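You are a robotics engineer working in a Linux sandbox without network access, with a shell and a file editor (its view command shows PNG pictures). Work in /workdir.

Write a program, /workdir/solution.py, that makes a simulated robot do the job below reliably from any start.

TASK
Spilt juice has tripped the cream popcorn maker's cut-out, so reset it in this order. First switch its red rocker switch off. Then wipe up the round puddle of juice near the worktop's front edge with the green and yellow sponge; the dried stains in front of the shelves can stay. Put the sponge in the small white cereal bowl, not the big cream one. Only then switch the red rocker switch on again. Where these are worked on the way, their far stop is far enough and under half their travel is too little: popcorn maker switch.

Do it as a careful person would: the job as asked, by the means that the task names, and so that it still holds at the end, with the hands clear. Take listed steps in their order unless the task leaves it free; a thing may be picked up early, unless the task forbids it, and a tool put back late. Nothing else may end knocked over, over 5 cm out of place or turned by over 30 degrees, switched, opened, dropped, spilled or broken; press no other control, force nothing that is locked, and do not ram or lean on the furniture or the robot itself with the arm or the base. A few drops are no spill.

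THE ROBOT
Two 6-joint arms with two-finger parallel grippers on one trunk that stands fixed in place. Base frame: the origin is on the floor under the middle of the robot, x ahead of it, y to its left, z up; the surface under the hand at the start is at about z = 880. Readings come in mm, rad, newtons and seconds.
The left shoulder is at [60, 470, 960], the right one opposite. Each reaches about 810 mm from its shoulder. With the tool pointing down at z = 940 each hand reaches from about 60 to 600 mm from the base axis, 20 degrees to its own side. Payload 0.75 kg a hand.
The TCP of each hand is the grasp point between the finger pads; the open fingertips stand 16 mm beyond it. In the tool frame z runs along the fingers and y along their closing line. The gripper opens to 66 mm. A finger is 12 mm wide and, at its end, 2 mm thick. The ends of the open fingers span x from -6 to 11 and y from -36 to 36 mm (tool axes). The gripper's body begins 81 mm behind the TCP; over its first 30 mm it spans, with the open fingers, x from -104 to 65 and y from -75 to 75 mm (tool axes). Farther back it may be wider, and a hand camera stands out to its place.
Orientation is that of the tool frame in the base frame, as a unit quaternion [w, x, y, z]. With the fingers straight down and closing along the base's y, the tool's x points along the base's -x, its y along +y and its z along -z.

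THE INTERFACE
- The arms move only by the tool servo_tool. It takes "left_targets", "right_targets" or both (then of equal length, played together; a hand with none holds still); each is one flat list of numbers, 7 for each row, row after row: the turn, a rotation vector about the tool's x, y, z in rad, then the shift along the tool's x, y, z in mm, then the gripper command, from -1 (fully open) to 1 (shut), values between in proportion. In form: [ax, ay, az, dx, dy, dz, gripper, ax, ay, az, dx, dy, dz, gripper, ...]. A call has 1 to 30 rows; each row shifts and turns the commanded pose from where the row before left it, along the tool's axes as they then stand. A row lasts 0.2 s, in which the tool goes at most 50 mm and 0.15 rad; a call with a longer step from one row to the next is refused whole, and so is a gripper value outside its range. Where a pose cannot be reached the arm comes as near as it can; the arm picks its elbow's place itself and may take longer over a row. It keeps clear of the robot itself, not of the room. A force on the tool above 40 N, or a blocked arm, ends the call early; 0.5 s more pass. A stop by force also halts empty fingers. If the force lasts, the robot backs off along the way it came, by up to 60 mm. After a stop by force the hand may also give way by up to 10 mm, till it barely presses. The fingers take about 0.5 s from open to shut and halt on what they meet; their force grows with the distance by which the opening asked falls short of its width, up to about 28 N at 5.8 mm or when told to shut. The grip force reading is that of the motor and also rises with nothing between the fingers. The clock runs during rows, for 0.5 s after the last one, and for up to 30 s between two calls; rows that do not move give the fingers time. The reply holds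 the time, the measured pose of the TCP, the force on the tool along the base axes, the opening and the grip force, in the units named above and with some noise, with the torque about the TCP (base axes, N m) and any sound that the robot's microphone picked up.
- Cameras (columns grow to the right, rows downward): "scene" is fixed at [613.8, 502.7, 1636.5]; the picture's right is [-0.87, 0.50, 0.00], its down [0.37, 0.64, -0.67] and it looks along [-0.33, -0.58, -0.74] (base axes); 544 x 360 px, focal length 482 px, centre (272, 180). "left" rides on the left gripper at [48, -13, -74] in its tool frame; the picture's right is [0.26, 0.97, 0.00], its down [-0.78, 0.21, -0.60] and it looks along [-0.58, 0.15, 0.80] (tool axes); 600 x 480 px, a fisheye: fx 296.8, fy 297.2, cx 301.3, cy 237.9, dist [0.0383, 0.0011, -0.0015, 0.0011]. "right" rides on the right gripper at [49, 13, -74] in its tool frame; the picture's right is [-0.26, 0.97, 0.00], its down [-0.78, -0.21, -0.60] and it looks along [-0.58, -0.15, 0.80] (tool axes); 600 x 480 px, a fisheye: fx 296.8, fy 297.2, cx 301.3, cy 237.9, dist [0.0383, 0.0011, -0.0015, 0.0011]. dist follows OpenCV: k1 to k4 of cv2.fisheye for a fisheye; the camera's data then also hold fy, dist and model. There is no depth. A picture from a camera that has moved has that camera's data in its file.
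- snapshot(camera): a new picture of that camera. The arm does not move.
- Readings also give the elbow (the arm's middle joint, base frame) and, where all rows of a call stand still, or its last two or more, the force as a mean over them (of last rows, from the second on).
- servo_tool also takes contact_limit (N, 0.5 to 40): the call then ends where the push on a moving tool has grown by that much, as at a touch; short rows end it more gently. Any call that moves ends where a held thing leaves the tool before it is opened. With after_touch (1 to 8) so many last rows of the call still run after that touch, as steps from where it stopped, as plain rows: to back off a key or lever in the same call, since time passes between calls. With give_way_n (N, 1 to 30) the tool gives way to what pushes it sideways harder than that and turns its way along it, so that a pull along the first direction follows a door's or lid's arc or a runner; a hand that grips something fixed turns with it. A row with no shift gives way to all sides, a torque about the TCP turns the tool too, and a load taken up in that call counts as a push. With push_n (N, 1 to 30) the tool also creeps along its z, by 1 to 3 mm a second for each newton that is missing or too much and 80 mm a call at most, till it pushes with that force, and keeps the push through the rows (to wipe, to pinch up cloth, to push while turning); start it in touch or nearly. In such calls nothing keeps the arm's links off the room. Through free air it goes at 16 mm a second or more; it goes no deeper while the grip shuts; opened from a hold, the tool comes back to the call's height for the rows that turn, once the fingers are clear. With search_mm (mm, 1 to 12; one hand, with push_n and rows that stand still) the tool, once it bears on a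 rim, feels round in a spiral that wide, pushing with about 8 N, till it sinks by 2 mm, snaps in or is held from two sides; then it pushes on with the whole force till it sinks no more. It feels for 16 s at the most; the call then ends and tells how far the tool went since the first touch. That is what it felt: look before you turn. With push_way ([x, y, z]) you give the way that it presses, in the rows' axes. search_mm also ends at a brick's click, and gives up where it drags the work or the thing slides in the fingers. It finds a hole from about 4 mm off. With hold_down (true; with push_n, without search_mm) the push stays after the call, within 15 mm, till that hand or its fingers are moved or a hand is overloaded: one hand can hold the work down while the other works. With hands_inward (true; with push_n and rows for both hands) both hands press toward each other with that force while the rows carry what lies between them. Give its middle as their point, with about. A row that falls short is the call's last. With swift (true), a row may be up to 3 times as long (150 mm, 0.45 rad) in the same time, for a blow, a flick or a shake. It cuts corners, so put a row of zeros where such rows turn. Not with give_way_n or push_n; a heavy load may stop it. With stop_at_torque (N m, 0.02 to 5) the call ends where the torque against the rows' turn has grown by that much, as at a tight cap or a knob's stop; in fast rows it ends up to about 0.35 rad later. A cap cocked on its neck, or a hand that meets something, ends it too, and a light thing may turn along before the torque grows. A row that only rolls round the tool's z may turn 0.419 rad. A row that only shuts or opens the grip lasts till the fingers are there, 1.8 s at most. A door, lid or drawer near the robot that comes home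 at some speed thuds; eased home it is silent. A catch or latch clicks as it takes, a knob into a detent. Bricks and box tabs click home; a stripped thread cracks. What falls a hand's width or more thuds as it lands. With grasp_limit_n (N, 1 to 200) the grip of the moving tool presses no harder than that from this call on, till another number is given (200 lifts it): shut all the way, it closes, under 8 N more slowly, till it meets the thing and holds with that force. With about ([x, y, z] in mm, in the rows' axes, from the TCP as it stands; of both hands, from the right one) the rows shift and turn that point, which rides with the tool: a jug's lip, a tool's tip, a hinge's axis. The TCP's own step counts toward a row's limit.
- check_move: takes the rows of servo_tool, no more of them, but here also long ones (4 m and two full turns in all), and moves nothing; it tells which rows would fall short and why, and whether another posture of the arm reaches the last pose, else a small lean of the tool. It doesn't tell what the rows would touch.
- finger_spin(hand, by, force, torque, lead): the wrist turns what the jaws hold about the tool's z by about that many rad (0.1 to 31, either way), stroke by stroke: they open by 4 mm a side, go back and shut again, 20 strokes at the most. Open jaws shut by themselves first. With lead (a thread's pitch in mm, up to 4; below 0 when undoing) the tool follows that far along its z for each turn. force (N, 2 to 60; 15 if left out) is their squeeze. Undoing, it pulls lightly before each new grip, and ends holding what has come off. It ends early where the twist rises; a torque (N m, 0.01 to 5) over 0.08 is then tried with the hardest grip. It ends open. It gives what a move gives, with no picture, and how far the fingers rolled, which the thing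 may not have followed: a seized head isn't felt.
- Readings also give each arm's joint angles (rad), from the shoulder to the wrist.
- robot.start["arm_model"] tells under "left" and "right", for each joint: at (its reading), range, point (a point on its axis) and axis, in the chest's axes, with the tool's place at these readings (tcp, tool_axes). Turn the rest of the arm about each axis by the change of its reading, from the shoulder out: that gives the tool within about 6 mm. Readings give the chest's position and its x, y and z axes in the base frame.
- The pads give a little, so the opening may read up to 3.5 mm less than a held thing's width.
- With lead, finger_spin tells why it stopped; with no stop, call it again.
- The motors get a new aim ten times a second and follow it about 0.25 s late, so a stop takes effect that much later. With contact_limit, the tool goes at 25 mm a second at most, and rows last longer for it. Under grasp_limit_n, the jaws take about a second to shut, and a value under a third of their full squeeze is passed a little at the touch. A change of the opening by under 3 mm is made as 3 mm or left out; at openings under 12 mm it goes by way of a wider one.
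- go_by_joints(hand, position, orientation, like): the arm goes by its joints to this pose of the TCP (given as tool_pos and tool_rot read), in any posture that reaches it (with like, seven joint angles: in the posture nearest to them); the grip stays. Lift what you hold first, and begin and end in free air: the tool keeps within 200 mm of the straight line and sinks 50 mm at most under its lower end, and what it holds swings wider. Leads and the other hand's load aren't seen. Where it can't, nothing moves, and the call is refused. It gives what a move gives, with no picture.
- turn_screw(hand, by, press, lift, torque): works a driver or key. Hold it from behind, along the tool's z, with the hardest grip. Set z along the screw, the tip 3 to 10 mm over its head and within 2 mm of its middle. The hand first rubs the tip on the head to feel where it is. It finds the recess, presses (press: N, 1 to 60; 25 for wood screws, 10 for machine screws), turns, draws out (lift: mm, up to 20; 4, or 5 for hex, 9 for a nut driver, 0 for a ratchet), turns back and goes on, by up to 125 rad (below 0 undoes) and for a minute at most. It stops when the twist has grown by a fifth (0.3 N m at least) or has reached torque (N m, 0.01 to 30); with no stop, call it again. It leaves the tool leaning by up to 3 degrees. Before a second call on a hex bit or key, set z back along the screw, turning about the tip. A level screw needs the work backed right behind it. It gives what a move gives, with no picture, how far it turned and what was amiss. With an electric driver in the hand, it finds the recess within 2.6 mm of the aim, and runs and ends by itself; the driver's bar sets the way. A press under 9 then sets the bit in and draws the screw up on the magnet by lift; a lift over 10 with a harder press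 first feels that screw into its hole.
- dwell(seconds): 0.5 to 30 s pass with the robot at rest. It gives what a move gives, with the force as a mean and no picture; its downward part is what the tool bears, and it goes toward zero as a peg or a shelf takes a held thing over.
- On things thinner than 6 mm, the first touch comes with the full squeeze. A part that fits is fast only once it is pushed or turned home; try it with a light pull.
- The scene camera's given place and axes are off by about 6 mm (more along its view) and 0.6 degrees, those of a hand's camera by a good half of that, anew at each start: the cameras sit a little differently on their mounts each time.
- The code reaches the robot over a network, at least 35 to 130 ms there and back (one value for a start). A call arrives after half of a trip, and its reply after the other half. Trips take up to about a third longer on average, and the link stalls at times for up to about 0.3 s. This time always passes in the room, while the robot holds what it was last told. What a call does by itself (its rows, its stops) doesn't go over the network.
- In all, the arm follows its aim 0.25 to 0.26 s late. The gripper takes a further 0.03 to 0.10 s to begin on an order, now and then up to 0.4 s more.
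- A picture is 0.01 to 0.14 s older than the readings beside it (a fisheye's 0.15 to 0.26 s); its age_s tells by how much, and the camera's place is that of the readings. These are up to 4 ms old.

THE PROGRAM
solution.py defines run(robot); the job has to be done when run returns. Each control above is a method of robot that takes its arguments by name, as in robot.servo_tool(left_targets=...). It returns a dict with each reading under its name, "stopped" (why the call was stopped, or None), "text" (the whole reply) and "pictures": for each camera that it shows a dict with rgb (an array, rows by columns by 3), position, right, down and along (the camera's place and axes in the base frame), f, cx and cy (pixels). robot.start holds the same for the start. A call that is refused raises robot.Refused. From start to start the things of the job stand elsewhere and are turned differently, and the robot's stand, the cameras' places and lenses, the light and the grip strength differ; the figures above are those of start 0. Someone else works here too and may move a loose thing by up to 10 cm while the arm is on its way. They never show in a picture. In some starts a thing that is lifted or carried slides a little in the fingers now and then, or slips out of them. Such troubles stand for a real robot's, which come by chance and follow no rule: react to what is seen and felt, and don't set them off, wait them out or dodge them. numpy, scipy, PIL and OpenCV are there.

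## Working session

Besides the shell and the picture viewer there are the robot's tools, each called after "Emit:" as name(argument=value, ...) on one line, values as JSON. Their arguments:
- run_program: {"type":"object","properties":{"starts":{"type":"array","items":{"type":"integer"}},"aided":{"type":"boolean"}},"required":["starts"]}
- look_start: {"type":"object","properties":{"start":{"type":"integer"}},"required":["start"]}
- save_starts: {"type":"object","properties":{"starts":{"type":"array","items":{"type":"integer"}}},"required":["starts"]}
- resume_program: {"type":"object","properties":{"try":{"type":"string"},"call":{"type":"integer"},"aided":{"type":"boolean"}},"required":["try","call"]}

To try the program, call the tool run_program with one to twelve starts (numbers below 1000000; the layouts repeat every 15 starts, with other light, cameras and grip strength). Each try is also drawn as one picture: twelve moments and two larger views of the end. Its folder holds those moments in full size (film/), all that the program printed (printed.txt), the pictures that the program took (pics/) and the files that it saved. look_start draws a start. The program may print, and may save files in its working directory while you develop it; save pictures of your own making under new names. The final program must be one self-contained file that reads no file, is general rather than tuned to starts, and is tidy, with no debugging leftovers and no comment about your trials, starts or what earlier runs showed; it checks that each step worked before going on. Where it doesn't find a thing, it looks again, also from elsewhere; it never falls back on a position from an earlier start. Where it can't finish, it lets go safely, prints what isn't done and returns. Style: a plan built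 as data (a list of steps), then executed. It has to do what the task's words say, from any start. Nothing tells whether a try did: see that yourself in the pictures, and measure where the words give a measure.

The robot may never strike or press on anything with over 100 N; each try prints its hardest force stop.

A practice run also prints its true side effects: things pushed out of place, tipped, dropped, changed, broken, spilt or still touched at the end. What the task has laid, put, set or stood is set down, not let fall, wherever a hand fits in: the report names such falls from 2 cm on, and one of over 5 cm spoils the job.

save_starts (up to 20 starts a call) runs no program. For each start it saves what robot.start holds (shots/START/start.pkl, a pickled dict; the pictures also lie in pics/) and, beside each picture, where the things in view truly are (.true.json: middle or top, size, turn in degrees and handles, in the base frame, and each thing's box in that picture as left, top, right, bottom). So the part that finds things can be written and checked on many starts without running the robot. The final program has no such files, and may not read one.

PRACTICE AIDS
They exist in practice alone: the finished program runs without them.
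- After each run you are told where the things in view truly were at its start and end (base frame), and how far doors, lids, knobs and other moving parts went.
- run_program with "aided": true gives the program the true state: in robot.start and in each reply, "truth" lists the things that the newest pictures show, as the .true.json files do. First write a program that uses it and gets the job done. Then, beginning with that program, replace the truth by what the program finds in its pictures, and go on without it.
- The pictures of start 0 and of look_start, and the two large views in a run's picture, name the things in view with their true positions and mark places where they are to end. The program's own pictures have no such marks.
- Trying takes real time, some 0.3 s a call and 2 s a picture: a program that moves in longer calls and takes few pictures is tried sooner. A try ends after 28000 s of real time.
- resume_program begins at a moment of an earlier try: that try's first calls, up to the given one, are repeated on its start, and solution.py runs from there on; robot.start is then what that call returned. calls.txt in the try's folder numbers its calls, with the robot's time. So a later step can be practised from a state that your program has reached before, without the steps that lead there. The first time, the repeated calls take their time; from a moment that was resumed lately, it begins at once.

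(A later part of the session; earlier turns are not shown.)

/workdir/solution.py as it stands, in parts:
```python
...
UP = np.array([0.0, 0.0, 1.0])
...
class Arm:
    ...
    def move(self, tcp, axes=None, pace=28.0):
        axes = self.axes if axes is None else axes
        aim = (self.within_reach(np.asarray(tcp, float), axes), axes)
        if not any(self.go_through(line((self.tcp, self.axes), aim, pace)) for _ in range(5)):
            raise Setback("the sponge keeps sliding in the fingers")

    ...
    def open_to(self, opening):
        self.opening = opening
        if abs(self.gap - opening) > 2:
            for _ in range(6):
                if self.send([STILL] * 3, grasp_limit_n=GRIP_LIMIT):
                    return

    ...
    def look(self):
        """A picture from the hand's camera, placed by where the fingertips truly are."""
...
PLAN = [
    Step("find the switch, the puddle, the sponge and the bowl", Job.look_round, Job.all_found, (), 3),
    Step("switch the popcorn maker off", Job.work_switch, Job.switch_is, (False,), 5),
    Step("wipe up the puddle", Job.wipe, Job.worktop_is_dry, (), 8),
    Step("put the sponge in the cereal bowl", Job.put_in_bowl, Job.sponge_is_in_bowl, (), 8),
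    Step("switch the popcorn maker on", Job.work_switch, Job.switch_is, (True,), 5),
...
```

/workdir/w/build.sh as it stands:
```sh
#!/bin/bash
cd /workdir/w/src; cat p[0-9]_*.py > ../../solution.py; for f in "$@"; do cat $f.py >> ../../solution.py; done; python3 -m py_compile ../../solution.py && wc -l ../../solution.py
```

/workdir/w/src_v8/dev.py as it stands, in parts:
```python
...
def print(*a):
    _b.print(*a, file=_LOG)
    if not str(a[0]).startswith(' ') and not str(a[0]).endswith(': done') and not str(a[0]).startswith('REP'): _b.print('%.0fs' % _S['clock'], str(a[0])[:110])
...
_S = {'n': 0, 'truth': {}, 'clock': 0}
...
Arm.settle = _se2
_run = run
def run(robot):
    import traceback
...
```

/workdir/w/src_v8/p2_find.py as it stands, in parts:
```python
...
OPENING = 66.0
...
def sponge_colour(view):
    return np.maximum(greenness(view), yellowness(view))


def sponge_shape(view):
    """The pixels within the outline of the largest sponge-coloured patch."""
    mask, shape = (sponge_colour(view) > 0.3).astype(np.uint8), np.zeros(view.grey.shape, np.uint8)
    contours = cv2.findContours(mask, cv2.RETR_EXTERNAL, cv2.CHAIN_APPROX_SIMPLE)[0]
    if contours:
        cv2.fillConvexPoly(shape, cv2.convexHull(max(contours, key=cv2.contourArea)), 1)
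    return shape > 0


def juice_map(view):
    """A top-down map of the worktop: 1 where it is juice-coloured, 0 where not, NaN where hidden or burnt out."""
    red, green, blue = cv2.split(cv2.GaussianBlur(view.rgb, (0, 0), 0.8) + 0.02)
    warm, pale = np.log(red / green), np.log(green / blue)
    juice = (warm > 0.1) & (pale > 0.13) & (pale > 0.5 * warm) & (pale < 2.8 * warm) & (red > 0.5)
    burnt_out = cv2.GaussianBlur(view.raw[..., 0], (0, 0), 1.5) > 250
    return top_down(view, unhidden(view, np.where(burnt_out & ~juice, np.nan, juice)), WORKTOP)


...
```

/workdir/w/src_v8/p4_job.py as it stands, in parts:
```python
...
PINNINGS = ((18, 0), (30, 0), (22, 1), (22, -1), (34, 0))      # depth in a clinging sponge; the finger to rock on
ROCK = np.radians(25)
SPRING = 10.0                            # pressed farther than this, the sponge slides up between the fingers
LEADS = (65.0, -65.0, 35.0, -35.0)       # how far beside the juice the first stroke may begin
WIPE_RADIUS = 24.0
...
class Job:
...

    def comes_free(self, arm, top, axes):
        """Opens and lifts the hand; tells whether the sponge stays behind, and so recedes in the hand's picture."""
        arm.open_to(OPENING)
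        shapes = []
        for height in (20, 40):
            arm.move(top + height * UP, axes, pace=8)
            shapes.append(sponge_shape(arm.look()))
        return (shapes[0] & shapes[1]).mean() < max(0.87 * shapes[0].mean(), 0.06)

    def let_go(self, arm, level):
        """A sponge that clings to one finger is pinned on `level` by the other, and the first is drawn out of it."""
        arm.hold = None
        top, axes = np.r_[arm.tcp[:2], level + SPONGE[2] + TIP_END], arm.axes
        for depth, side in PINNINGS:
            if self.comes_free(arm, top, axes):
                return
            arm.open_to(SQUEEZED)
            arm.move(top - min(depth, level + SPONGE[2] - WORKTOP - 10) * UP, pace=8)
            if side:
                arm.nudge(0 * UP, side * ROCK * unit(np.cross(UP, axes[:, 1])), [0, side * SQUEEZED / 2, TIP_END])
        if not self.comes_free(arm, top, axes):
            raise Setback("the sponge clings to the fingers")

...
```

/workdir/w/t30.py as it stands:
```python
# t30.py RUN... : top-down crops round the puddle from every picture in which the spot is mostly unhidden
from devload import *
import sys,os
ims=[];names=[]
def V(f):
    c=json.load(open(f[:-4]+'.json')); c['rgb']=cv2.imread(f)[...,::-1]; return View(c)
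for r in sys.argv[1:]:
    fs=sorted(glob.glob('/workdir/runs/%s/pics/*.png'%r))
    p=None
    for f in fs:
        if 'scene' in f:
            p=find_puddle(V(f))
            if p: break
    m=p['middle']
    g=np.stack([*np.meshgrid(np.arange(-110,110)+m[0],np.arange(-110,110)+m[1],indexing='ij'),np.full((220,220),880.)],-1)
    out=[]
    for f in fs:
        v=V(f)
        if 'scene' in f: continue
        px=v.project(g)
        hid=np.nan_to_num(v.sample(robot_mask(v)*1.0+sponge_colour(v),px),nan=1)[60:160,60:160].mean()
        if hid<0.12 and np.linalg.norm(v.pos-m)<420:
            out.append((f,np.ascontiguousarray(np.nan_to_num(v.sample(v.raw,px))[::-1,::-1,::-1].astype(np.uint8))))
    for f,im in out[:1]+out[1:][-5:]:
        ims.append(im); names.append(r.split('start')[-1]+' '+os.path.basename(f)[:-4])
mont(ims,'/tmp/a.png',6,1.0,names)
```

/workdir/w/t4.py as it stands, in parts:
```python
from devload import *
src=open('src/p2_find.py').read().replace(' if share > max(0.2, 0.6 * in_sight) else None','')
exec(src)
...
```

```bash
cd /workdir/w && cp ../runs/058_start97/solution.py sol_v8_final.py && python3 t30.py 058_start104 058_start141 >/dev/null 2>&1; cp /tmp/a.png /tmp/p104.png; python3 - <<'EOF'
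p='src/p2_find.py'; s=open(p).read()
old=s[s.index('def sponge_shape(view):'):s.index('def juice_map(view):')]
new='''def sponge_size(view):
    """The share of the picture within the outline of the largest sponge-coloured patch."""
    mask = (sponge_colour(view) > 0.3).astype(np.uint8)
    contours = cv2.findContours(mask, cv2.RETR_EXTERNAL, cv2.CHAIN_APPROX_SIMPLE)[0]
    return cv2.contourArea(cv2.convexHull(max(contours, key=cv2.contourArea))) / mask.size if contours else 0.0


'''
open(p,'w').write(s.replace(old,new))
p='src/p4_job.py'; s=open(p).read()
old=s[s.index('    def comes_free(self'):s.index('    def let_go(self')]
new='''    def comes_free(self, arm, top, axes):
        """Opens and lifts the hand; tells whether the sponge stays behind, and so shrinks in the hand's pictures."""
        arm.open_to(OPENING)
        before = np.inf
        for height in (20, 40, 62):
            arm.move(top + height * UP, axes, pace=8)
            size = sponge_size(arm.look())
            if size > max(RECEDING * before, FAR_OFF):
                return False
            before = size
        return True

'''
s=s.replace(old,new)
old='''ROCK = np.radians(25)
'''
new='''ROCK = np.radians(25)
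RECEDING, FAR_OFF = 0.89, 0.06           # a freed sponge shrinks to this with each lift, or fills this of the picture
'''
assert s.count(old)==1
open(p,'w').write(s.replace(old,new))
s=open('src/dev.py').read()
s=s.replace("_run = run\n","_ss = sponge_size\ndef sponge_size(view):\n    r = _ss(view); t = _S['truth'].get('sponge', {}); print('   SIZE %.3f cam %.0f true %s' % (r, view.pos[2], (t.get('centre') or [0, 0, 0])[2])); return r\n_run = run\n")
open('src/dev.py','w').write(s)
open('src/x_bowl.py','w').write("\n\nPLAN[:] = PLAN[:4]\n")
EOF
./build.sh dev x_bowl; awk 'length>120' src/p*.py | wc -l; grep -c sponge_shape ../solution.py
```

```text
1490 ../../solution.py
0
0
```

Emit:
run_program(starts=[137,108,88,75,1014,98], aided=true)

```text
start 137: the program ran to its end; ended at 201 s after 139 calls; force stops 0; side effects: none; picture: runs/059_start137/film.png
truly, at the start (base frame, mm): popcorn maker switch middle [572.0, -10.0, 932.0], turned to 12.0 degrees (shut -12.0, open 12.0); sponge middle [273.0, -66.0, 896.0]; cereal bowl middle [538.0, 230.0, 914.0], turned -141.0 degrees; dispenser knob middle [418.0, -306.0, 1031.0], turned to -0.0 degrees (shut 0.0, open 360.0); dispenser lid middle [470.0, -320.0, 1259.0], turned -105.0 degrees; cereal dispenser middle [480.0, -323.0, 1060.0], turned -105.0 degrees; popcorn maker hood middle [650.0, 31.0, 1117.0], turned 180.0 degrees; popcorn maker middle [648.0, -10.0, 971.0], turned 180.0 degrees; jar lid middle [550.0, 420.0, 972.0], turned -80.0 degrees
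truly, at the end (base frame, mm): popcorn maker switch middle [572.0, -9.0, 931.0], turned to -12.0 degrees (shut -12.0, open 12.0); sponge middle [547.0, 238.0, 922.0]; cereal bowl middle [541.0, 235.0, 914.0], turned -140.0 degrees; dispenser knob middle [418.0, -306.0, 1031.0], turned to -0.0 degrees (shut 0.0, open 360.0); dispenser lid middle [470.0, -320.0, 1259.0], turned -105.0 degrees; cereal dispenser middle [480.0, -323.0, 1060.0], turned -105.0 degrees; jar lid middle [550.0, 420.0, 972.0], turned -80.0 degrees; popping corn jar middle [550.0, 420.0, 927.0], turned -80.0 degrees; popcorn maker hood middle [651.0, 31.0, 1117.0], turned 179.0 degrees
truly, parts that move: popcorn maker switch turns from -12 (shut) to 12 (open) degrees: 12 at the start, -12 to 12 on the way, -12 at the end; dispenser knob turns from 0 (shut) to 360 (open) degrees: -0 at the start, -0 to -0 on the way, -0 at the end; dial turns from 0 (shut) to 355 (open) degrees: 0 at the start, 0 to 0 on the way, 0 at the end

start 108: the program ran to its end; ended at 246 s after 177 calls; force stops 0; side effects: none; picture: runs/059_start108/film.png
truly, at the start (base frame, mm): popcorn maker switch middle [572.0, -110.0, 932.0], turned to 12.0 degrees (shut -12.0, open 12.0); sponge middle [429.0, -172.0, 896.0]; cereal bowl middle [452.0, 140.0, 914.0], turned 17.0 degrees; dispenser knob middle [412.0, -415.0, 1031.0], turned to -0.0 degrees (shut 0.0, open 360.0); dispenser lid middle [465.0, -426.0, 1259.0], turned -101.0 degrees; cereal dispenser middle [475.0, -428.0, 1060.0], turned -101.0 degrees; jar lid middle [550.0, 320.0, 972.0], turned -80.0 degrees; popcorn maker hood middle [650.0, -69.0, 1117.0], turned 180.0 degrees; popping corn jar middle [550.0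, 320.0, 927.0], turned -80.0 degrees; popcorn maker middle [648.0, -110.0, 971.0], turned 180.0 degrees
truly, at the end (base frame, mm): popcorn maker switch middle [572.0, -110.0, 931.0], turned to -12.0 degrees (shut -12.0, open 12.0); sponge middle [451.0, 141.0, 921.0]; cereal bowl middle [452.0, 140.0, 914.0], turned 17.0 degrees; dispenser knob middle [412.0, -415.0, 1031.0], turned to -0.0 degrees (shut 0.0, open 360.0); dispenser lid middle [465.0, -426.0, 1259.0], turned -101.0 degrees; cereal dispenser middle [475.0, -428.0, 1060.0], turned -101.0 degrees; jar lid middle [550.0, 320.0, 972.0], turned -80.0 degrees; popping corn jar middle [550.0, 320.0, 927.0], turned -80.0 degrees; popcorn maker hood middle [650.0, -69.0, 1117.0], turned -180.0 degrees; popcorn maker middle [649.0, -110.0, 971.0], turned -180.0 degrees
truly, parts that move: popcorn maker switch turns from -12 (shut) to 12 (open) degrees: 12 at the start, -12 to 12 on the way, -12 at the end; dispenser knob turns from 0 (shut) to 360 (open) degrees: -0 at the start, -0 to -0 on the way, -0 at the end; dial turns from 0 (shut) to 355 (open) degrees: 0 at the start, 0 to 0 on the way, 0 at the end; top right pantry counter drawer slides from 0 (shut) to 705 (open) mm: 0 at the start, 0 to 0 on the way, 0 at the end; second right pantry counter drawer slides from 0 (shut) to 705 (open) mm: 0 at the start, 0 to 0 on the way, 0 at the end

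start 88: the program ran to its end; ended at 221 s after 165 calls; force stops 0; side effects: none; picture: runs/059_start88/film.png
truly, at the start (base frame, mm): popcorn maker switch middle [572.0, -110.0, 932.0], turned to 12.0 degrees (shut -12.0, open 12.0); sponge middle [287.0, -143.0, 896.0]; cereal bowl middle [495.0, 163.0, 914.0], turned 36.0 degrees; dispenser knob middle [418.0, -406.0, 1031.0], turned to -0.0 degrees (shut 0.0, open 360.0); dispenser lid middle [470.0, -420.0, 1259.0], turned -105.0 degrees; cereal dispenser middle [480.0, -423.0, 1060.0], turned -105.0 degrees; popcorn maker hood middle [650.0, -69.0, 1117.0], turned 180.0 degrees; popcorn maker middle [648.0, -110.0, 971.0], turned 180.0 degrees; jar lid middle [550.0, 320.0, 972.0], turned -80.0 degrees; popping corn jar middle [550.0, 320.0, 927.0], turned -80.0 degrees
truly, at the end (base frame, mm): popcorn maker switch middle [572.0, -110.0, 931.0], turned to -12.0 degrees (shut -12.0, open 12.0); sponge middle [495.0, 162.0, 921.0]; cereal bowl middle [495.0, 163.0, 914.0], turned 36.0 degrees; dispenser knob middle [418.0, -406.0, 1031.0], turned to -0.0 degrees (shut 0.0, open 360.0); dispenser lid middle [470.0, -420.0, 1259.0], turned -105.0 degrees; cereal dispenser middle [480.0, -423.0, 1060.0], turned -105.0 degrees; jar lid middle [550.0, 320.0, 972.0], turned -80.0 degrees; popping corn jar middle [550.0, 320.0, 927.0], turned -80.0 degrees; popcorn maker hood middle [651.0, -69.0, 1117.0], turned 180.0 degrees; popcorn maker middle [649.0, -110.0, 971.0], turned 180.0 degrees
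truly, parts that move: popcorn maker switch turns from -12 (shut) to 12 (open) degrees: 12 at the start, -12 to 12 on the way, -12 at the end; dispenser knob turns from 0 (shut) to 360 (open) degrees: -0 at the start, -0 to -0 on the way, -0 at the end; dial turns from 0 (shut) to 355 (open) degrees: 0 at the start, 0 to 0 on the way, 0 at the end

start 75: the program ran to its end; ended at 225 s after 165 calls; force stops 0; side effects: none; picture: runs/059_start75/film.png
truly, at the start (base frame, mm): popcorn maker switch middle [572.0, -110.0, 932.0], turned to 12.0 degrees (shut -12.0, open 12.0); sponge middle [431.0, -191.0, 896.0]; cereal bowl middle [465.0, 167.0, 914.0], turned -119.0 degrees; dispenser knob middle [418.0, -406.0, 1031.0], turned to -0.0 degrees (shut 0.0, open 360.0); cereal dispenser middle [480.0, -423.0, 1060.0], turned -105.0 degrees; popcorn maker hood middle [650.0, -69.0, 1117.0], turned 180.0 degrees; popcorn maker middle [648.0, -110.0, 971.0], turned 180.0 degrees; jar lid middle [550.0, 320.0, 972.0], turned -80.0 degrees; popping corn jar middle [550.0, 320.0, 927.0], turned -80.0 degrees
truly, at the end (base frame, mm): popcorn maker switch middle [572.0, -110.0, 931.0], turned to -12.0 degrees (shut -12.0, open 12.0); sponge middle [455.0, 164.0, 923.0]; cereal bowl middle [465.0, 167.0, 914.0], turned -119.0 degrees; dispenser knob middle [418.0, -406.0, 1031.0], turned to -0.0 degrees (shut 0.0, open 360.0); cereal dispenser middle [480.0, -423.0, 1060.0], turned -105.0 degrees; jar lid middle [550.0, 320.0, 972.0], turned -80.0 degrees; popping corn jar middle [550.0, 320.0, 927.0], turned -80.0 degrees; popcorn maker hood middle [650.0, -69.0, 1117.0], turned -180.0 degrees; popcorn maker middle [649.0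, -110.0, 971.0], turned -180.0 degrees
truly, parts that move: popcorn maker switch turns from -12 (shut) to 12 (open) degrees: 12 at the start, -12 to 12 on the way, -12 at the end; dispenser knob turns from 0 (shut) to 360 (open) degrees: -0 at the start, -0 to -0 on the way, -0 at the end; dial turns from 0 (shut) to 355 (open) degrees: 0 at the start, 0 to 0 on the way, 0 at the end

start 1014: the program ran to its end; ended at 241 s after 170 calls; force stops 0; side effects: none; picture: runs/059_start1014/film.png
truly, at the start (base frame, mm): popcorn maker switch middle [622.0, -110.0, 932.0], turned to 12.0 degrees (shut -12.0, open 12.0); sponge middle [408.0, -222.0, 896.0]; cereal bowl middle [597.0, 91.0, 914.0], turned 20.0 degrees; dispenser knob middle [468.0, -406.0, 1031.0], turned to -0.0 degrees (shut 0.0, open 360.0); cereal dispenser middle [530.0, -423.0, 1060.0], turned -105.0 degrees; popcorn maker hood middle [700.0, -69.0, 1117.0], turned -180.0 degrees; jar lid middle [600.0, 320.0, 972.0], turned -80.0 degrees; popping corn jar middle [600.0, 320.0, 927.0], turned -80.0 degrees; popcorn maker middle [698.0, -110.0, 971.0], turned -180.0 degrees
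truly, at the end (base frame, mm): popcorn maker switch middle [622.0, -110.0, 931.0], turned to -12.0 degrees (shut -12.0, open 12.0); sponge middle [601.0, 89.0, 921.0]; cereal bowl middle [597.0, 91.0, 914.0], turned 20.0 degrees; dispenser knob middle [468.0, -406.0, 1031.0], turned to -0.0 degrees (shut 0.0, open 360.0); jar lid middle [600.0, 320.0, 972.0], turned -80.0 degrees; cereal dispenser middle [530.0, -423.0, 1060.0], turned -105.0 degrees; popping corn jar middle [600.0, 320.0, 927.0], turned -80.0 degrees; popcorn maker hood middle [700.0, -69.0, 1117.0], turned -180.0 degrees
truly, parts that move: popcorn maker switch turns from -12 (shut) to 12 (open) degrees: 12 at the start, -12 to 12 on the way, -12 at the end; dispenser knob turns from 0 (shut) to 360 (open) degrees: -0 at the start, -0 to -0 on the way, -0 at the end; dial turns from 0 (shut) to 355 (open) degrees: 0 at the start, 0 to 0 on the way, 0 at the end; top right pantry counter drawer slides from 0 (shut) to 705 (open) mm: 0 at the start, 0 to 0 on the way, 0 at the end

start 98: the program ran to its end; ended at 232 s after 164 calls; force stops 0; side effects: none; picture: runs/059_start98/film.png
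truly, at the start (base frame, mm): popcorn maker switch middle [622.0, -60.0, 932.0], turned to 12.0 degrees (shut -12.0, open 12.0); sponge middle [381.0, -172.0, 896.0]; cereal bowl middle [635.0, 167.0, 914.0], turned -109.0 degrees; dispenser knob middle [468.0, -356.0, 1031.0], turned to -0.0 degrees (shut 0.0, open 360.0); dispenser lid middle [520.0, -370.0, 1259.0], turned -105.0 degrees; cereal dispenser middle [530.0, -373.0, 1060.0], turned -105.0 degrees; popcorn maker hood middle [700.0, -19.0, 1117.0], turned -180.0 degrees
truly, at the end (base frame, mm): popcorn maker switch middle [622.0, -60.0, 931.0], turned to -12.0 degrees (shut -12.0, open 12.0); sponge middle [642.0, 174.0, 922.0]; cereal bowl middle [635.0, 167.0, 914.0], turned -109.0 degrees; dispenser knob middle [468.0, -356.0, 1031.0], turned to -0.0 degrees (shut 0.0, open 360.0); dispenser lid middle [520.0, -370.0, 1259.0], turned -105.0 degrees; cereal dispenser middle [530.0, -373.0, 1060.0], turned -105.0 degrees; jar lid middle [600.0, 370.0, 972.0], turned -80.0 degrees; popping corn jar middle [600.0, 370.0, 927.0], turned -80.0 degrees
truly, parts that move: popcorn maker switch turns from -12 (shut) to 12 (open) degrees: 12 at the start, -12 to 12 on the way, -12 at the end; dispenser knob turns from 0 (shut) to 360 (open) degrees: -0 at the start, -0 to -0 on the way, -0 at the end; dial turns from 0 (shut) to 355 (open) degrees: 0 at the start, 0 to 0 on the way, 0 at the end; top right pantry counter drawer slides from 0 (shut) to 705 (open) mm: 0 at the start, 0 to 0 on the way, 0 at the end
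```

```bash
cd /workdir/runs; for r in 059_start*; do echo -n "${r#059_start}: "; awk '$1=="SIZE"{printf "%s@%s/%d ", $2,$4,$6} $1=="RELEASED"{printf "| "}' $r/log.txt; echo; done
```

```text
1014: 0.127@1005/896 0.099@1026/896 0.076@1048/896 | 0.142@1004/921 0.104@1027/921 0.081@1046/921 | 
108: 0.117@1016/896 0.089@1039/896 0.073@1058/896 | 0.128@1042/921 0.099@1062/921 0.075@1085/921 | 
137: 0.140@1029/933 0.139@1052/956 0.141@1026/930 0.140@1051/957 0.148@1023/922 0.105@1051/922 0.076@1073/922 | 
75: 0.118@1013/896 0.095@1031/896 0.071@1056/896 | 0.122@1046/928 0.097@1065/923 0.074@1089/923 | 
88: 0.116@1015/896 0.093@1034/896 0.072@1058/896 | 0.117@1038/921 0.093@1058/921 0.074@1080/921 | 
98: 0.125@998/910 0.093@1016/896 0.072@1042/896 | 0.151@1000/924 0.114@1023/922 0.078@1045/922 | 
```

```bash
cd /workdir/w && cp -r src src_v9 && ./build.sh && grep -c -i -E "DEV ONLY|_logged|truth|pickle|open\(|imwrite" ../solution.py; python3 -m pyflakes ../solution.py 2>&1 | head; diff sol_v8_final.py ../solution.py | grep -c '^>'; cp ../solution.py sol_v9_final.py
```

```text
1410 ../../solution.py
0
python3.13: No module named pyflakes
13
```

Emit:
run_program(starts=[138,139,140,142,143,144,145,146,147,148,149,152], aided=false)

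```text
start 138: the program ran to its end; ended at 272 s after 195 calls; force stops 0; side effects: none; picture: runs/060_start138/film.png
truly, at the start (base frame, mm): popcorn maker switch middle [572.0, -110.0, 932.0], turned to 12.0 degrees (shut -12.0, open 12.0); sponge middle [429.0, -172.0, 896.0]; cereal bowl middle [452.0, 140.0, 914.0], turned 17.0 degrees; dispenser knob middle [418.0, -406.0, 1031.0], turned to -0.0 degrees (shut 0.0, open 360.0); dispenser lid middle [470.0, -420.0, 1259.0], turned -105.0 degrees; cereal dispenser middle [480.0, -423.0, 1060.0], turned -105.0 degrees; popcorn maker hood middle [650.0, -69.0, 1117.0], turned 180.0 degrees; jar lid middle [550.0, 320.0, 972.0], turned -80.0 degrees; popcorn maker middle [648.0, -110.0, 971.0], turned 180.0 degrees; popping corn jar middle [550.0, 320.0, 927.0], turned -80.0 degrees
truly, at the end (base frame, mm): popcorn maker switch middle [573.0, -110.0, 932.0], turned to 12.0 degrees (shut -12.0, open 12.0); sponge middle [451.0, 141.0, 921.0]; cereal bowl middle [452.0, 140.0, 914.0], turned 17.0 degrees; dispenser knob middle [418.0, -406.0, 1031.0], turned to -0.0 degrees (shut 0.0, open 360.0); cereal dispenser middle [480.0, -423.0, 1060.0], turned -105.0 degrees; jar lid middle [550.0, 320.0, 972.0], turned -80.0 degrees; popping corn jar middle [550.0, 320.0, 927.0], turned -80.0 degrees; popcorn maker hood middle [651.0, -69.0, 1117.0], turned -180.0 degrees; popcorn maker middle [650.0, -110.0, 971.0], turned -180.0 degrees
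truly, parts that move: popcorn maker switch turns from -12 (shut) to 12 (open) degrees: 12 at the start, -12 to 12 on the way, 12 at the end; dispenser knob turns from 0 (shut) to 360 (open) degrees: -0 at the start, -0 to -0 on the way, -0 at the end; dial turns from 0 (shut) to 355 (open) degrees: 0 at the start, 0 to 0 on the way, 0 at the end
find the switch, the puddle, the sponge and the bowl: done
switch the popcorn maker off: done
wipe up the puddle: done
put the sponge in the cereal bowl: done
switch the popcorn maker on: done

start 139: the program ran to its end; ended at 281 s after 188 calls; force stops 0; side effects: none; picture: runs/060_start139/film.png
truly, at the start (base frame, mm): popcorn maker switch middle [622.0, -110.0, 932.0], turned to 12.0 degrees (shut -12.0, open 12.0); sponge middle [324.0, -216.0, 896.0]; cereal bowl middle [544.0, 149.0, 914.0], turned -164.0 degrees; dispenser knob middle [468.0, -406.0, 1031.0], turned to -0.0 degrees (shut 0.0, open 360.0); dispenser lid middle [520.0, -420.0, 1259.0], turned -105.0 degrees; cereal dispenser middle [530.0, -423.0, 1060.0], turned -105.0 degrees; popcorn maker hood middle [700.0, -69.0, 1117.0], turned 180.0 degrees; jar lid middle [600.0, 320.0, 972.0], turned -80.0 degrees; popcorn maker middle [698.0, -110.0, 971.0], turned 180.0 degrees
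truly, at the end (base frame, mm): popcorn maker switch middle [623.0, -111.0, 932.0], turned to 12.0 degrees (shut -12.0, open 12.0); sponge middle [539.0, 144.0, 922.0]; cereal bowl middle [544.0, 149.0, 914.0], turned -164.0 degrees; dispenser knob middle [468.0, -406.0, 1031.0], turned to -0.0 degrees (shut 0.0, open 360.0); dispenser lid middle [520.0, -420.0, 1259.0], turned -105.0 degrees; cereal dispenser middle [530.0, -423.0, 1060.0], turned -105.0 degrees; jar lid middle [600.0, 320.0, 972.0], turned -80.0 degrees; popping corn jar middle [600.0, 320.0, 927.0], turned -80.0 degrees; popcorn maker hood middle [701.0, -70.0, 1117.0], turned -180.0 degrees
truly, parts that move: popcorn maker switch turns from -12 (shut) to 12 (open) degrees: 12 at the start, -12 to 12 on the way, 12 at the end; dispenser knob turns from 0 (shut) to 360 (open) degrees: -0 at the start, -0 to -0 on the way, -0 at the end; dial turns from 0 (shut) to 355 (open) degrees: 0 at the start, 0 to 0 on the way, 0 at the end; top right pantry counter drawer slides from 0 (shut) to 705 (open) mm: 0 at the start, 0 to 0 on the way, 0 at the end
find the switch, the puddle, the sponge and the bowl: done
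switch the popcorn maker off: done
wipe up the puddle: done
put the sponge in the cereal bowl: done
switch the popcorn maker on: done

start 140: the program ran to its end; ended at 313 s after 212 calls; force stops 0; side effects: none; picture: runs/060_start140/film.png
truly, at the start (base frame, mm): popcorn maker switch middle [572.0, -160.0, 932.0], turned to 12.0 degrees (shut -12.0, open 12.0); sponge middle [412.0, -287.0, 896.0]; cereal bowl middle [467.0, 109.0, 914.0], turned -21.0 degrees; dispenser knob middle [418.0, -456.0, 1031.0], turned to -0.0 degrees (shut 0.0, open 360.0); dispenser lid middle [470.0, -470.0, 1259.0], turned -105.0 degrees; jar lid middle [550.0, 270.0, 972.0], turned -80.0 degrees; cereal dispenser middle [480.0, -473.0, 1060.0], turned -105.0 degrees; popcorn maker hood middle [650.0, -119.0, 1117.0], turned 180.0 degrees; popcorn maker middle [648.0, -160.0, 971.0], turned 180.0 degrees
truly, at the end (base frame, mm): popcorn maker switch middle [575.0, -161.0, 932.0], turned to 12.0 degrees (shut -12.0, open 12.0); sponge middle [468.0, 111.0, 921.0]; cereal bowl middle [467.0, 109.0, 914.0], turned -21.0 degrees; dispenser knob middle [418.0, -456.0, 1031.0], turned to -0.0 degrees (shut 0.0, open 360.0); jar lid middle [550.0, 270.0, 972.0], turned -80.0 degrees; dispenser lid middle [470.0, -470.0, 1259.0], turned -105.0 degrees; popping corn jar middle [550.0, 270.0, 927.0], turned -80.0 degrees; cereal dispenser middle [480.0, -473.0, 1060.0], turned -105.0 degrees; popcorn maker hood middle [653.0, -120.0, 1117.0], turned -179.0 degrees; popcorn maker middle [651.0, -161.0, 971.0], turned -179.0 degrees
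truly, parts that move: popcorn maker switch turns from -12 (shut) to 12 (open) degrees: 12 at the start, -12 to 12 on the way, 12 at the end; dispenser knob turns from 0 (shut) to 360 (open) degrees: -0 at the start, -0 to -0 on the way, -0 at the end; dial turns from 0 (shut) to 355 (open) degrees: 0 at the start, 0 to 0 on the way, 0 at the end
find the switch, the puddle, the sponge and the bowl: done
switch the popcorn maker off: done
wipe up the puddle: done
put the sponge in the cereal bowl: done
switch the popcorn maker on: done

start 142: the program ran to its end; ended at 273 s after 196 calls; force stops 0; side effects: none; picture: runs/060_start142/film.png
truly, at the start (base frame, mm): popcorn maker switch middle [622.0, -60.0, 932.0], turned to 12.0 degrees (shut -12.0, open 12.0); sponge middle [351.0, -141.0, 896.0]; cereal bowl middle [596.0, 129.0, 914.0], turned -15.0 degrees; dispenser knob middle [468.0, -356.0, 1031.0], turned to -0.0 degrees (shut 0.0, open 360.0); cereal dispenser middle [530.0, -373.0, 1060.0], turned -105.0 degrees; popcorn maker hood middle [700.0, -19.0, 1117.0], turned 180.0 degrees
truly, at the end (base frame, mm): popcorn maker switch middle [624.0, -56.0, 932.0], turned to 12.0 degrees (shut -12.0, open 12.0); sponge middle [600.0, 129.0, 921.0]; cereal bowl middle [596.0, 129.0, 914.0], turned -15.0 degrees; dispenser knob middle [468.0, -356.0, 1031.0], turned to -0.0 degrees (shut 0.0, open 360.0); dispenser lid middle [520.0, -370.0, 1259.0], turned -105.0 degrees; cereal dispenser middle [530.0, -373.0, 1060.0], turned -105.0 degrees; jar lid middle [600.0, 370.0, 972.0], turned -80.0 degrees; popping corn jar middle [600.0, 370.0, 927.0], turned -80.0 degrees
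truly, parts that move: popcorn maker switch turns from -12 (shut) to 12 (open) degrees: 12 at the start, -12 to 12 on the way, 12 at the end; dispenser knob turns from 0 (shut) to 360 (open) degrees: -0 at the start, -0 to -0 on the way, -0 at the end; dial turns from 0 (shut) to 355 (open) degrees: 0 at the start, 0 to 0 on the way, 0 at the end; top right pantry counter drawer slides from 0 (shut) to 705 (open) mm: 0 at the start, 0 to 0 on the way, 0 at the end
find the switch, the puddle, the sponge and the bowl: done
switch the popcorn maker off: done
wipe up the puddle: done
put the sponge in the cereal bowl: done
switch the popcorn maker on: done

start 143: the program ran to its end; ended at 275 s after 187 calls; force stops 0; side effects: none; picture: runs/060_start143/film.png
truly, at the start (base frame, mm): popcorn maker switch middle [622.0, -60.0, 932.0], turned to 12.0 degrees (shut -12.0, open 12.0); sponge middle [381.0, -172.0, 896.0]; cereal bowl middle [635.0, 167.0, 914.0], turned -109.0 degrees; dispenser knob middle [468.0, -356.0, 1031.0], turned to -0.0 degrees (shut 0.0, open 360.0); cereal dispenser middle [530.0, -373.0, 1060.0], turned -105.0 degrees; popcorn maker hood middle [700.0, -19.0, 1117.0], turned -180.0 degrees
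truly, at the end (base frame, mm): popcorn maker switch middle [623.0, -60.0, 932.0], turned to 12.0 degrees (shut -12.0, open 12.0); sponge middle [637.0, 166.0, 921.0]; cereal bowl middle [635.0, 167.0, 914.0], turned -109.0 degrees; dispenser knob middle [468.0, -356.0, 1031.0], turned to -0.0 degrees (shut 0.0, open 360.0); cereal dispenser middle [530.0, -373.0, 1060.0], turned -105.0 degrees; jar lid middle [600.0, 370.0, 972.0], turned -80.0 degrees; popping corn jar middle [600.0, 370.0, 927.0], turned -80.0 degrees
truly, parts that move: popcorn maker switch turns from -12 (shut) to 12 (open) degrees: 12 at the start, -12 to 12 on the way, 12 at the end; dispenser knob turns from 0 (shut) to 360 (open) degrees: -0 at the start, -0 to -0 on the way, -0 at the end; dial turns from 0 (shut) to 355 (open) degrees: 0 at the start, 0 to 0 on the way, 0 at the end; top right pantry counter drawer slides from 0 (shut) to 705 (open) mm: 0 at the start, 0 to 0 on the way, 0 at the end
find the switch, the puddle, the sponge and the bowl: done
switch the popcorn maker off: done
wipe up the puddle: done
put the sponge in the cereal bowl: done
switch the popcorn maker on: done

start 144: the program ran to its end; ended at 283 s after 191 calls; force stops 0; side effects: none; picture: runs/060_start144/film.png
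truly, at the start (base frame, mm): popcorn maker switch middle [622.0, -110.0, 932.0], turned to 12.0 degrees (shut -12.0, open 12.0); sponge middle [408.0, -222.0, 896.0]; cereal bowl middle [597.0, 91.0, 914.0], turned 20.0 degrees; dispenser knob middle [468.0, -406.0, 1031.0], turned to -0.0 degrees (shut 0.0, open 360.0); cereal dispenser middle [530.0, -423.0, 1060.0], turned -105.0 degrees; popcorn maker hood middle [700.0, -69.0, 1117.0], turned 180.0 degrees; jar lid middle [600.0, 320.0, 972.0], turned -80.0 degrees; popping corn jar middle [600.0, 320.0, 927.0], turned -80.0 degrees; popcorn maker middle [698.0, -110.0, 971.0], turned 180.0 degrees
truly, at the end (base frame, mm): popcorn maker switch middle [625.0, -107.0, 932.0], turned to 12.0 degrees (shut -12.0, open 12.0); sponge middle [595.0, 91.0, 921.0]; cereal bowl middle [597.0, 91.0, 914.0], turned 20.0 degrees; dispenser knob middle [468.0, -406.0, 1031.0], turned to -0.0 degrees (shut 0.0, open 360.0); cereal dispenser middle [530.0, -423.0, 1060.0], turned -105.0 degrees; jar lid middle [600.0, 320.0, 972.0], turned -80.0 degrees; popping corn jar middle [600.0, 320.0, 927.0], turned -80.0 degrees; popcorn maker hood middle [705.0, -68.0, 1117.0], turned 178.0 degrees
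truly, parts that move: popcorn maker switch turns from -12 (shut) to 12 (open) degrees: 12 at the start, -12 to 12 on the way, 12 at the end; dispenser knob turns from 0 (shut) to 360 (open) degrees: -0 at the start, -0 to -0 on the way, -0 at the end; dial turns from 0 (shut) to 355 (open) degrees: 0 at the start, 0 to 0 on the way, 0 at the end; top right pantry counter drawer slides from 0 (shut) to 705 (open) mm: 0 at the start, 0 to 0 on the way, 0 at the end
find the switch, the puddle, the sponge and the bowl: done
switch the popcorn maker off: done
wipe up the puddle: done
put the sponge in the cereal bowl: done
switch the popcorn maker on: done

start 145: the program ran to its end; ended at 290 s after 192 calls; force stops 0; side effects: none; picture: runs/060_start145/film.png
truly, at the start (base frame, mm): popcorn maker switch middle [572.0, -110.0, 932.0], turned to 12.0 degrees (shut -12.0, open 12.0); sponge middle [350.0, -223.0, 896.0]; cereal bowl middle [455.0, 138.0, 914.0], turned 35.0 degrees; dispenser knob middle [418.0, -406.0, 1031.0], turned to -0.0 degrees (shut 0.0, open 360.0); dispenser lid middle [470.0, -420.0, 1259.0], turned -105.0 degrees; cereal dispenser middle [480.0, -423.0, 1060.0], turned -105.0 degrees; jar lid middle [550.0, 320.0, 972.0], turned -80.0 degrees; popcorn maker hood middle [650.0, -69.0, 1117.0], turned -180.0 degrees; popping corn jar middle [550.0, 320.0, 927.0], turned -80.0 degrees; popcorn maker middle [648.0, -110.0, 971.0], turned -180.0 degrees
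truly, at the end (base frame, mm): popcorn maker switch middle [574.0, -110.0, 932.0], turned to 12.0 degrees (shut -12.0, open 12.0); sponge middle [452.0, 138.0, 921.0]; cereal bowl middle [455.0, 138.0, 914.0], turned 35.0 degrees; dispenser knob middle [418.0, -406.0, 1031.0], turned to -0.0 degrees (shut 0.0, open 360.0); dispenser lid middle [470.0, -420.0, 1259.0], turned -105.0 degrees; cereal dispenser middle [480.0, -423.0, 1060.0], turned -105.0 degrees; jar lid middle [550.0, 320.0, 972.0], turned -80.0 degrees; popping corn jar middle [550.0, 320.0, 927.0], turned -80.0 degrees; popcorn maker hood middle [652.0, -69.0, 1117.0], turned -180.0 degrees; popcorn maker middle [650.0, -110.0, 971.0], turned -180.0 degrees
truly, parts that move: popcorn maker switch turns from -12 (shut) to 12 (open) degrees: 12 at the start, -12 to 12 on the way, 12 at the end; dispenser knob turns from 0 (shut) to 360 (open) degrees: -0 at the start, -0 to -0 on the way, -0 at the end; dial turns from 0 (shut) to 355 (open) degrees: 0 at the start, 0 to 0 on the way, 0 at the end
find the switch, the puddle, the sponge and the bowl: done
switch the popcorn maker off: done
wipe up the puddle: done
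put the sponge in the cereal bowl: done
switch the popcorn maker on: done

start 146: the program ran to its end; ended at 260 s after 177 calls; force stops 0; side effects: none; picture: runs/060_start146/film.png
truly, at the start (base frame, mm): popcorn maker switch middle [572.0, -60.0, 932.0], turned to 12.0 degrees (shut -12.0, open 12.0); sponge middle [384.0, -108.0, 896.0]; cereal bowl middle [346.0, 246.0, 914.0], turned 123.0 degrees; dispenser knob middle [418.0, -356.0, 1031.0], turned to -0.0 degrees (shut 0.0, open 360.0); dispenser lid middle [470.0, -370.0, 1259.0], turned -105.0 degrees; cereal dispenser middle [480.0, -373.0, 1060.0], turned -105.0 degrees; popcorn maker hood middle [650.0, -19.0, 1117.0], turned -180.0 degrees; jar lid middle [550.0, 370.0, 972.0], turned -80.0 degrees; popcorn maker middle [648.0, -60.0, 971.0], turned -180.0 degrees; popping corn jar middle [550.0, 370.0, 927.0], turned -80.0 degrees
truly, at the end (base frame, mm): popcorn maker switch middle [572.0, -60.0, 932.0], turned to 12.0 degrees (shut -12.0, open 12.0); sponge middle [347.0, 247.0, 921.0]; cereal bowl middle [346.0, 246.0, 914.0], turned 123.0 degrees; dispenser knob middle [418.0, -356.0, 1031.0], turned to -0.0 degrees (shut 0.0, open 360.0); dispenser lid middle [470.0, -370.0, 1259.0], turned -105.0 degrees; cereal dispenser middle [480.0, -373.0, 1060.0], turned -105.0 degrees; jar lid middle [550.0, 370.0, 972.0], turned -80.0 degrees; popping corn jar middle [550.0, 370.0, 927.0], turned -80.0 degrees; popcorn maker hood middle [651.0, -19.0, 1117.0], turned 180.0 degrees; popcorn maker middle [649.0, -60.0, 971.0], turned 180.0 degrees
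truly, parts that move: popcorn maker switch turns from -12 (shut) to 12 (open) degrees: 12 at the start, -12 to 12 on the way, 12 at the end; dispenser knob turns from 0 (shut) to 360 (open) degrees: -0 at the start, -0 to -0 on the way, -0 at the end; dial turns from 0 (shut) to 355 (open) degrees: 0 at the start, 0 to 0 on the way, 0 at the end
find the switch, the puddle, the sponge and the bowl: done
switch the popcorn maker off: done
wipe up the puddle: done
put the sponge in the cereal bowl: done
switch the popcorn maker on: done

start 147: the program ran to its end; ended at 231 s after 154 calls; force stops 0; side effects: none; picture: runs/060_start147/film.png
truly, at the start (base frame, mm): popcorn maker switch middle [572.0, -110.0, 932.0], turned to 12.0 degrees (shut -12.0, open 12.0); sponge middle [297.0, -146.0, 896.0]; cereal bowl middle [548.0, 160.0, 914.0], turned -80.0 degrees; dispenser knob middle [418.0, -406.0, 1031.0], turned to -0.0 degrees (shut 0.0, open 360.0); cereal dispenser middle [480.0, -423.0, 1060.0], turned -105.0 degrees; popcorn maker hood middle [650.0, -69.0, 1117.0], turned 180.0 degrees; jar lid middle [550.0, 320.0, 972.0], turned -80.0 degrees; popcorn maker middle [648.0, -110.0, 971.0], turned 180.0 degrees; popping corn jar middle [550.0, 320.0, 927.0], turned -80.0 degrees
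truly, at the end (base frame, mm): popcorn maker switch middle [573.0, -111.0, 932.0], turned to 12.0 degrees (shut -12.0, open 12.0); sponge middle [547.0, 159.0, 921.0]; cereal bowl middle [548.0, 160.0, 914.0], turned -80.0 degrees; dispenser knob middle [418.0, -406.0, 1031.0], turned to -0.0 degrees (shut 0.0, open 360.0); dispenser lid middle [470.0, -420.0, 1259.0], turned -105.0 degrees; jar lid middle [550.0, 320.0, 972.0], turned -80.0 degrees; cereal dispenser middle [480.0, -423.0, 1060.0], turned -105.0 degrees; popping corn jar middle [550.0, 320.0, 927.0], turned -80.0 degrees; popcorn maker hood middle [651.0, -70.0, 1117.0], turned -179.0 degrees; popcorn maker middle [649.0, -111.0, 971.0], turned -179.0 degrees
truly, parts that move: popcorn maker switch turns from -12 (shut) to 12 (open) degrees: 12 at the start, -12 to 12 on the way, 12 at the end; dispenser knob turns from 0 (shut) to 360 (open) degrees: -0 at the start, -0 to -0 on the way, -0 at the end; dial turns from 0 (shut) to 355 (open) degrees: 0 at the start, 0 to 0 on the way, 0 at the end
find the switch, the puddle, the sponge and the bowl: done
switch the popcorn maker off: done
wipe up the puddle: done
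put the sponge in the cereal bowl: done
switch the popcorn maker on: done

start 148: the program ran to its end; ended at 277 s after 196 calls; force stops 0; side effects: none; picture: runs/060_start148/film.png
truly, at the start (base frame, mm): popcorn maker switch middle [572.0, -110.0, 932.0], turned to 12.0 degrees (shut -12.0, open 12.0); sponge middle [287.0, -143.0, 896.0]; cereal bowl middle [495.0, 163.0, 914.0], turned 36.0 degrees; dispenser knob middle [418.0, -406.0, 1031.0], turned to -0.0 degrees (shut 0.0, open 360.0); cereal dispenser middle [480.0, -423.0, 1060.0], turned -105.0 degrees; popcorn maker hood middle [650.0, -69.0, 1117.0], turned -180.0 degrees; jar lid middle [550.0, 320.0, 972.0], turned -80.0 degrees; popcorn maker middle [648.0, -110.0, 971.0], turned -180.0 degrees
truly, at the end (base frame, mm): popcorn maker switch middle [572.0, -110.0, 932.0], turned to 12.0 degrees (shut -12.0, open 12.0); sponge middle [486.0, 178.0, 927.0]; cereal bowl middle [495.0, 163.0, 914.0], turned 36.0 degrees; dispenser knob middle [418.0, -406.0, 1031.0], turned to -0.0 degrees (shut 0.0, open 360.0); cereal dispenser middle [480.0, -423.0, 1060.0], turned -105.0 degrees; jar lid middle [550.0, 320.0, 972.0], turned -80.0 degrees; popping corn jar middle [550.0, 320.0, 927.0], turned -80.0 degrees; popcorn maker hood middle [651.0, -69.0, 1117.0], turned -180.0 degrees; popcorn maker middle [649.0, -110.0, 971.0], turned -180.0 degrees
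truly, parts that move: popcorn maker switch turns from -12 (shut) to 12 (open) degrees: 12 at the start, -12 to 12 on the way, 12 at the end; dispenser knob turns from 0 (shut) to 360 (open) degrees: -0 at the start, -0 to -0 on the way, -0 at the end; dial turns from 0 (shut) to 355 (open) degrees: 0 at the start, 0 to 0 on the way, 0 at the end
find the switch, the puddle, the sponge and the bowl: done
switch the popcorn maker off: done
wipe up the puddle: done
put the sponge in the cereal bowl: done
switch the popcorn maker on: done

start 149: the program ran to its end; ended at 287 s after 203 calls; force stops 0; side effects: none; picture: runs/060_start149/film.png
truly, at the start (base frame, mm): popcorn maker switch middle [572.0, -160.0, 932.0], turned to 12.0 degrees (shut -12.0, open 12.0); sponge middle [274.0, -213.0, 896.0]; cereal bowl middle [468.0, 124.0, 914.0], turned -110.0 degrees; dispenser knob middle [418.0, -456.0, 1031.0], turned to -0.0 degrees (shut 0.0, open 360.0); dispenser lid middle [470.0, -470.0, 1259.0], turned -105.0 degrees; cereal dispenser middle [480.0, -473.0, 1060.0], turned -105.0 degrees; popcorn maker hood middle [650.0, -119.0, 1117.0], turned -180.0 degrees; jar lid middle [550.0, 270.0, 972.0], turned -80.0 degrees; popping corn jar middle [550.0, 270.0, 927.0], turned -80.0 degrees; popcorn maker middle [648.0, -160.0, 971.0], turned -180.0 degrees
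truly, at the end (base frame, mm): popcorn maker switch middle [574.0, -162.0, 932.0], turned to 12.0 degrees (shut -12.0, open 12.0); sponge middle [467.0, 125.0, 921.0]; cereal bowl middle [468.0, 124.0, 914.0], turned -110.0 degrees; dispenser knob middle [418.0, -456.0, 1031.0], turned to -0.0 degrees (shut 0.0, open 360.0); jar lid middle [550.0, 270.0, 972.0], turned -80.0 degrees; dispenser lid middle [470.0, -470.0, 1259.0], turned -105.0 degrees; cereal dispenser middle [480.0, -473.0, 1060.0], turned -105.0 degrees; popping corn jar middle [550.0, 270.0, 927.0], turned -80.0 degrees; popcorn maker hood middle [652.0, -120.0, 1117.0], turned -179.0 degrees; popcorn maker middle [651.0, -161.0, 971.0], turned -179.0 degrees
truly, parts that move: popcorn maker switch turns from -12 (shut) to 12 (open) degrees: 12 at the start, -12 to 12 on the way, 12 at the end; dispenser knob turns from 0 (shut) to 360 (open) degrees: -0 at the start, -0 to -0 on the way, -0 at the end; dial turns from 0 (shut) to 355 (open) degrees: 0 at the start, 0 to 0 on the way, 0 at the end
find the switch, the puddle, the sponge and the bowl: done
switch the popcorn maker off: done
wipe up the puddle: done
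put the sponge in the cereal bowl: done
switch the popcorn maker on: done

start 152: the program ran to its end; ended at 251 s after 171 calls; force stops 0; side effects: none; picture: runs/060_start152/film.png
truly, at the start (base frame, mm): popcorn maker switch middle [572.0, -10.0, 932.0], turned to 12.0 degrees (shut -12.0, open 12.0); sponge middle [273.0, -66.0, 896.0]; cereal bowl middle [538.0, 230.0, 914.0], turned -141.0 degrees; dispenser knob middle [418.0, -306.0, 1031.0], turned to -0.0 degrees (shut 0.0, open 360.0); cereal dispenser middle [480.0, -323.0, 1060.0], turned -105.0 degrees; popcorn maker hood middle [650.0, 31.0, 1117.0], turned -180.0 degrees; jar lid middle [550.0, 420.0, 972.0], turned -80.0 degrees; popping corn jar middle [550.0, 420.0, 927.0], turned -80.0 degrees; popcorn maker middle [648.0, -10.0, 971.0], turned -180.0 degrees
truly, at the end (base frame, mm): popcorn maker switch middle [575.0, -5.0, 932.0], turned to 12.0 degrees (shut -12.0, open 12.0); sponge middle [536.0, 233.0, 921.0]; cereal bowl middle [538.0, 230.0, 914.0], turned -141.0 degrees; dispenser knob middle [418.0, -306.0, 1031.0], turned to -0.0 degrees (shut 0.0, open 360.0); dispenser lid middle [470.0, -320.0, 1259.0], turned -105.0 degrees; cereal dispenser middle [480.0, -323.0, 1060.0], turned -105.0 degrees; jar lid middle [550.0, 420.0, 972.0], turned -80.0 degrees; popping corn jar middle [550.0, 420.0, 927.0], turned -80.0 degrees; popcorn maker hood middle [655.0, 33.0, 1117.0], turned 178.0 degrees
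truly, parts that move: popcorn maker switch turns from -12 (shut) to 12 (open) degrees: 12 at the start, -12 to 12 on the way, 12 at the end; dispenser knob turns from 0 (shut) to 360 (open) degrees: -0 at the start, -0 to -0 on the way, -0 at the end; dial turns from 0 (shut) to 355 (open) degrees: 0 at the start, 0 to 0 on the way, 0 at the end; right pantry counter cupboard door turns from 0 (shut) to 94 (open) degrees: 0 at the start, 0 to 0 on the way, 0 at the end; top right pantry counter drawer slides from 0 (shut) to 705 (open) mm: 0 at the start, 0 to 0 on the way, 0 at the end; second right pantry counter drawer slides from 0 (shut) to 705 (open) mm: 0 at the start, 0 to 0 on the way, 0 at the end
find the switch, the puddle, the sponge and the bowl: done
switch the popcorn maker off: done
wipe up the puddle: done
put the sponge in the cereal bowl: done
switch the popcorn maker on: done
```

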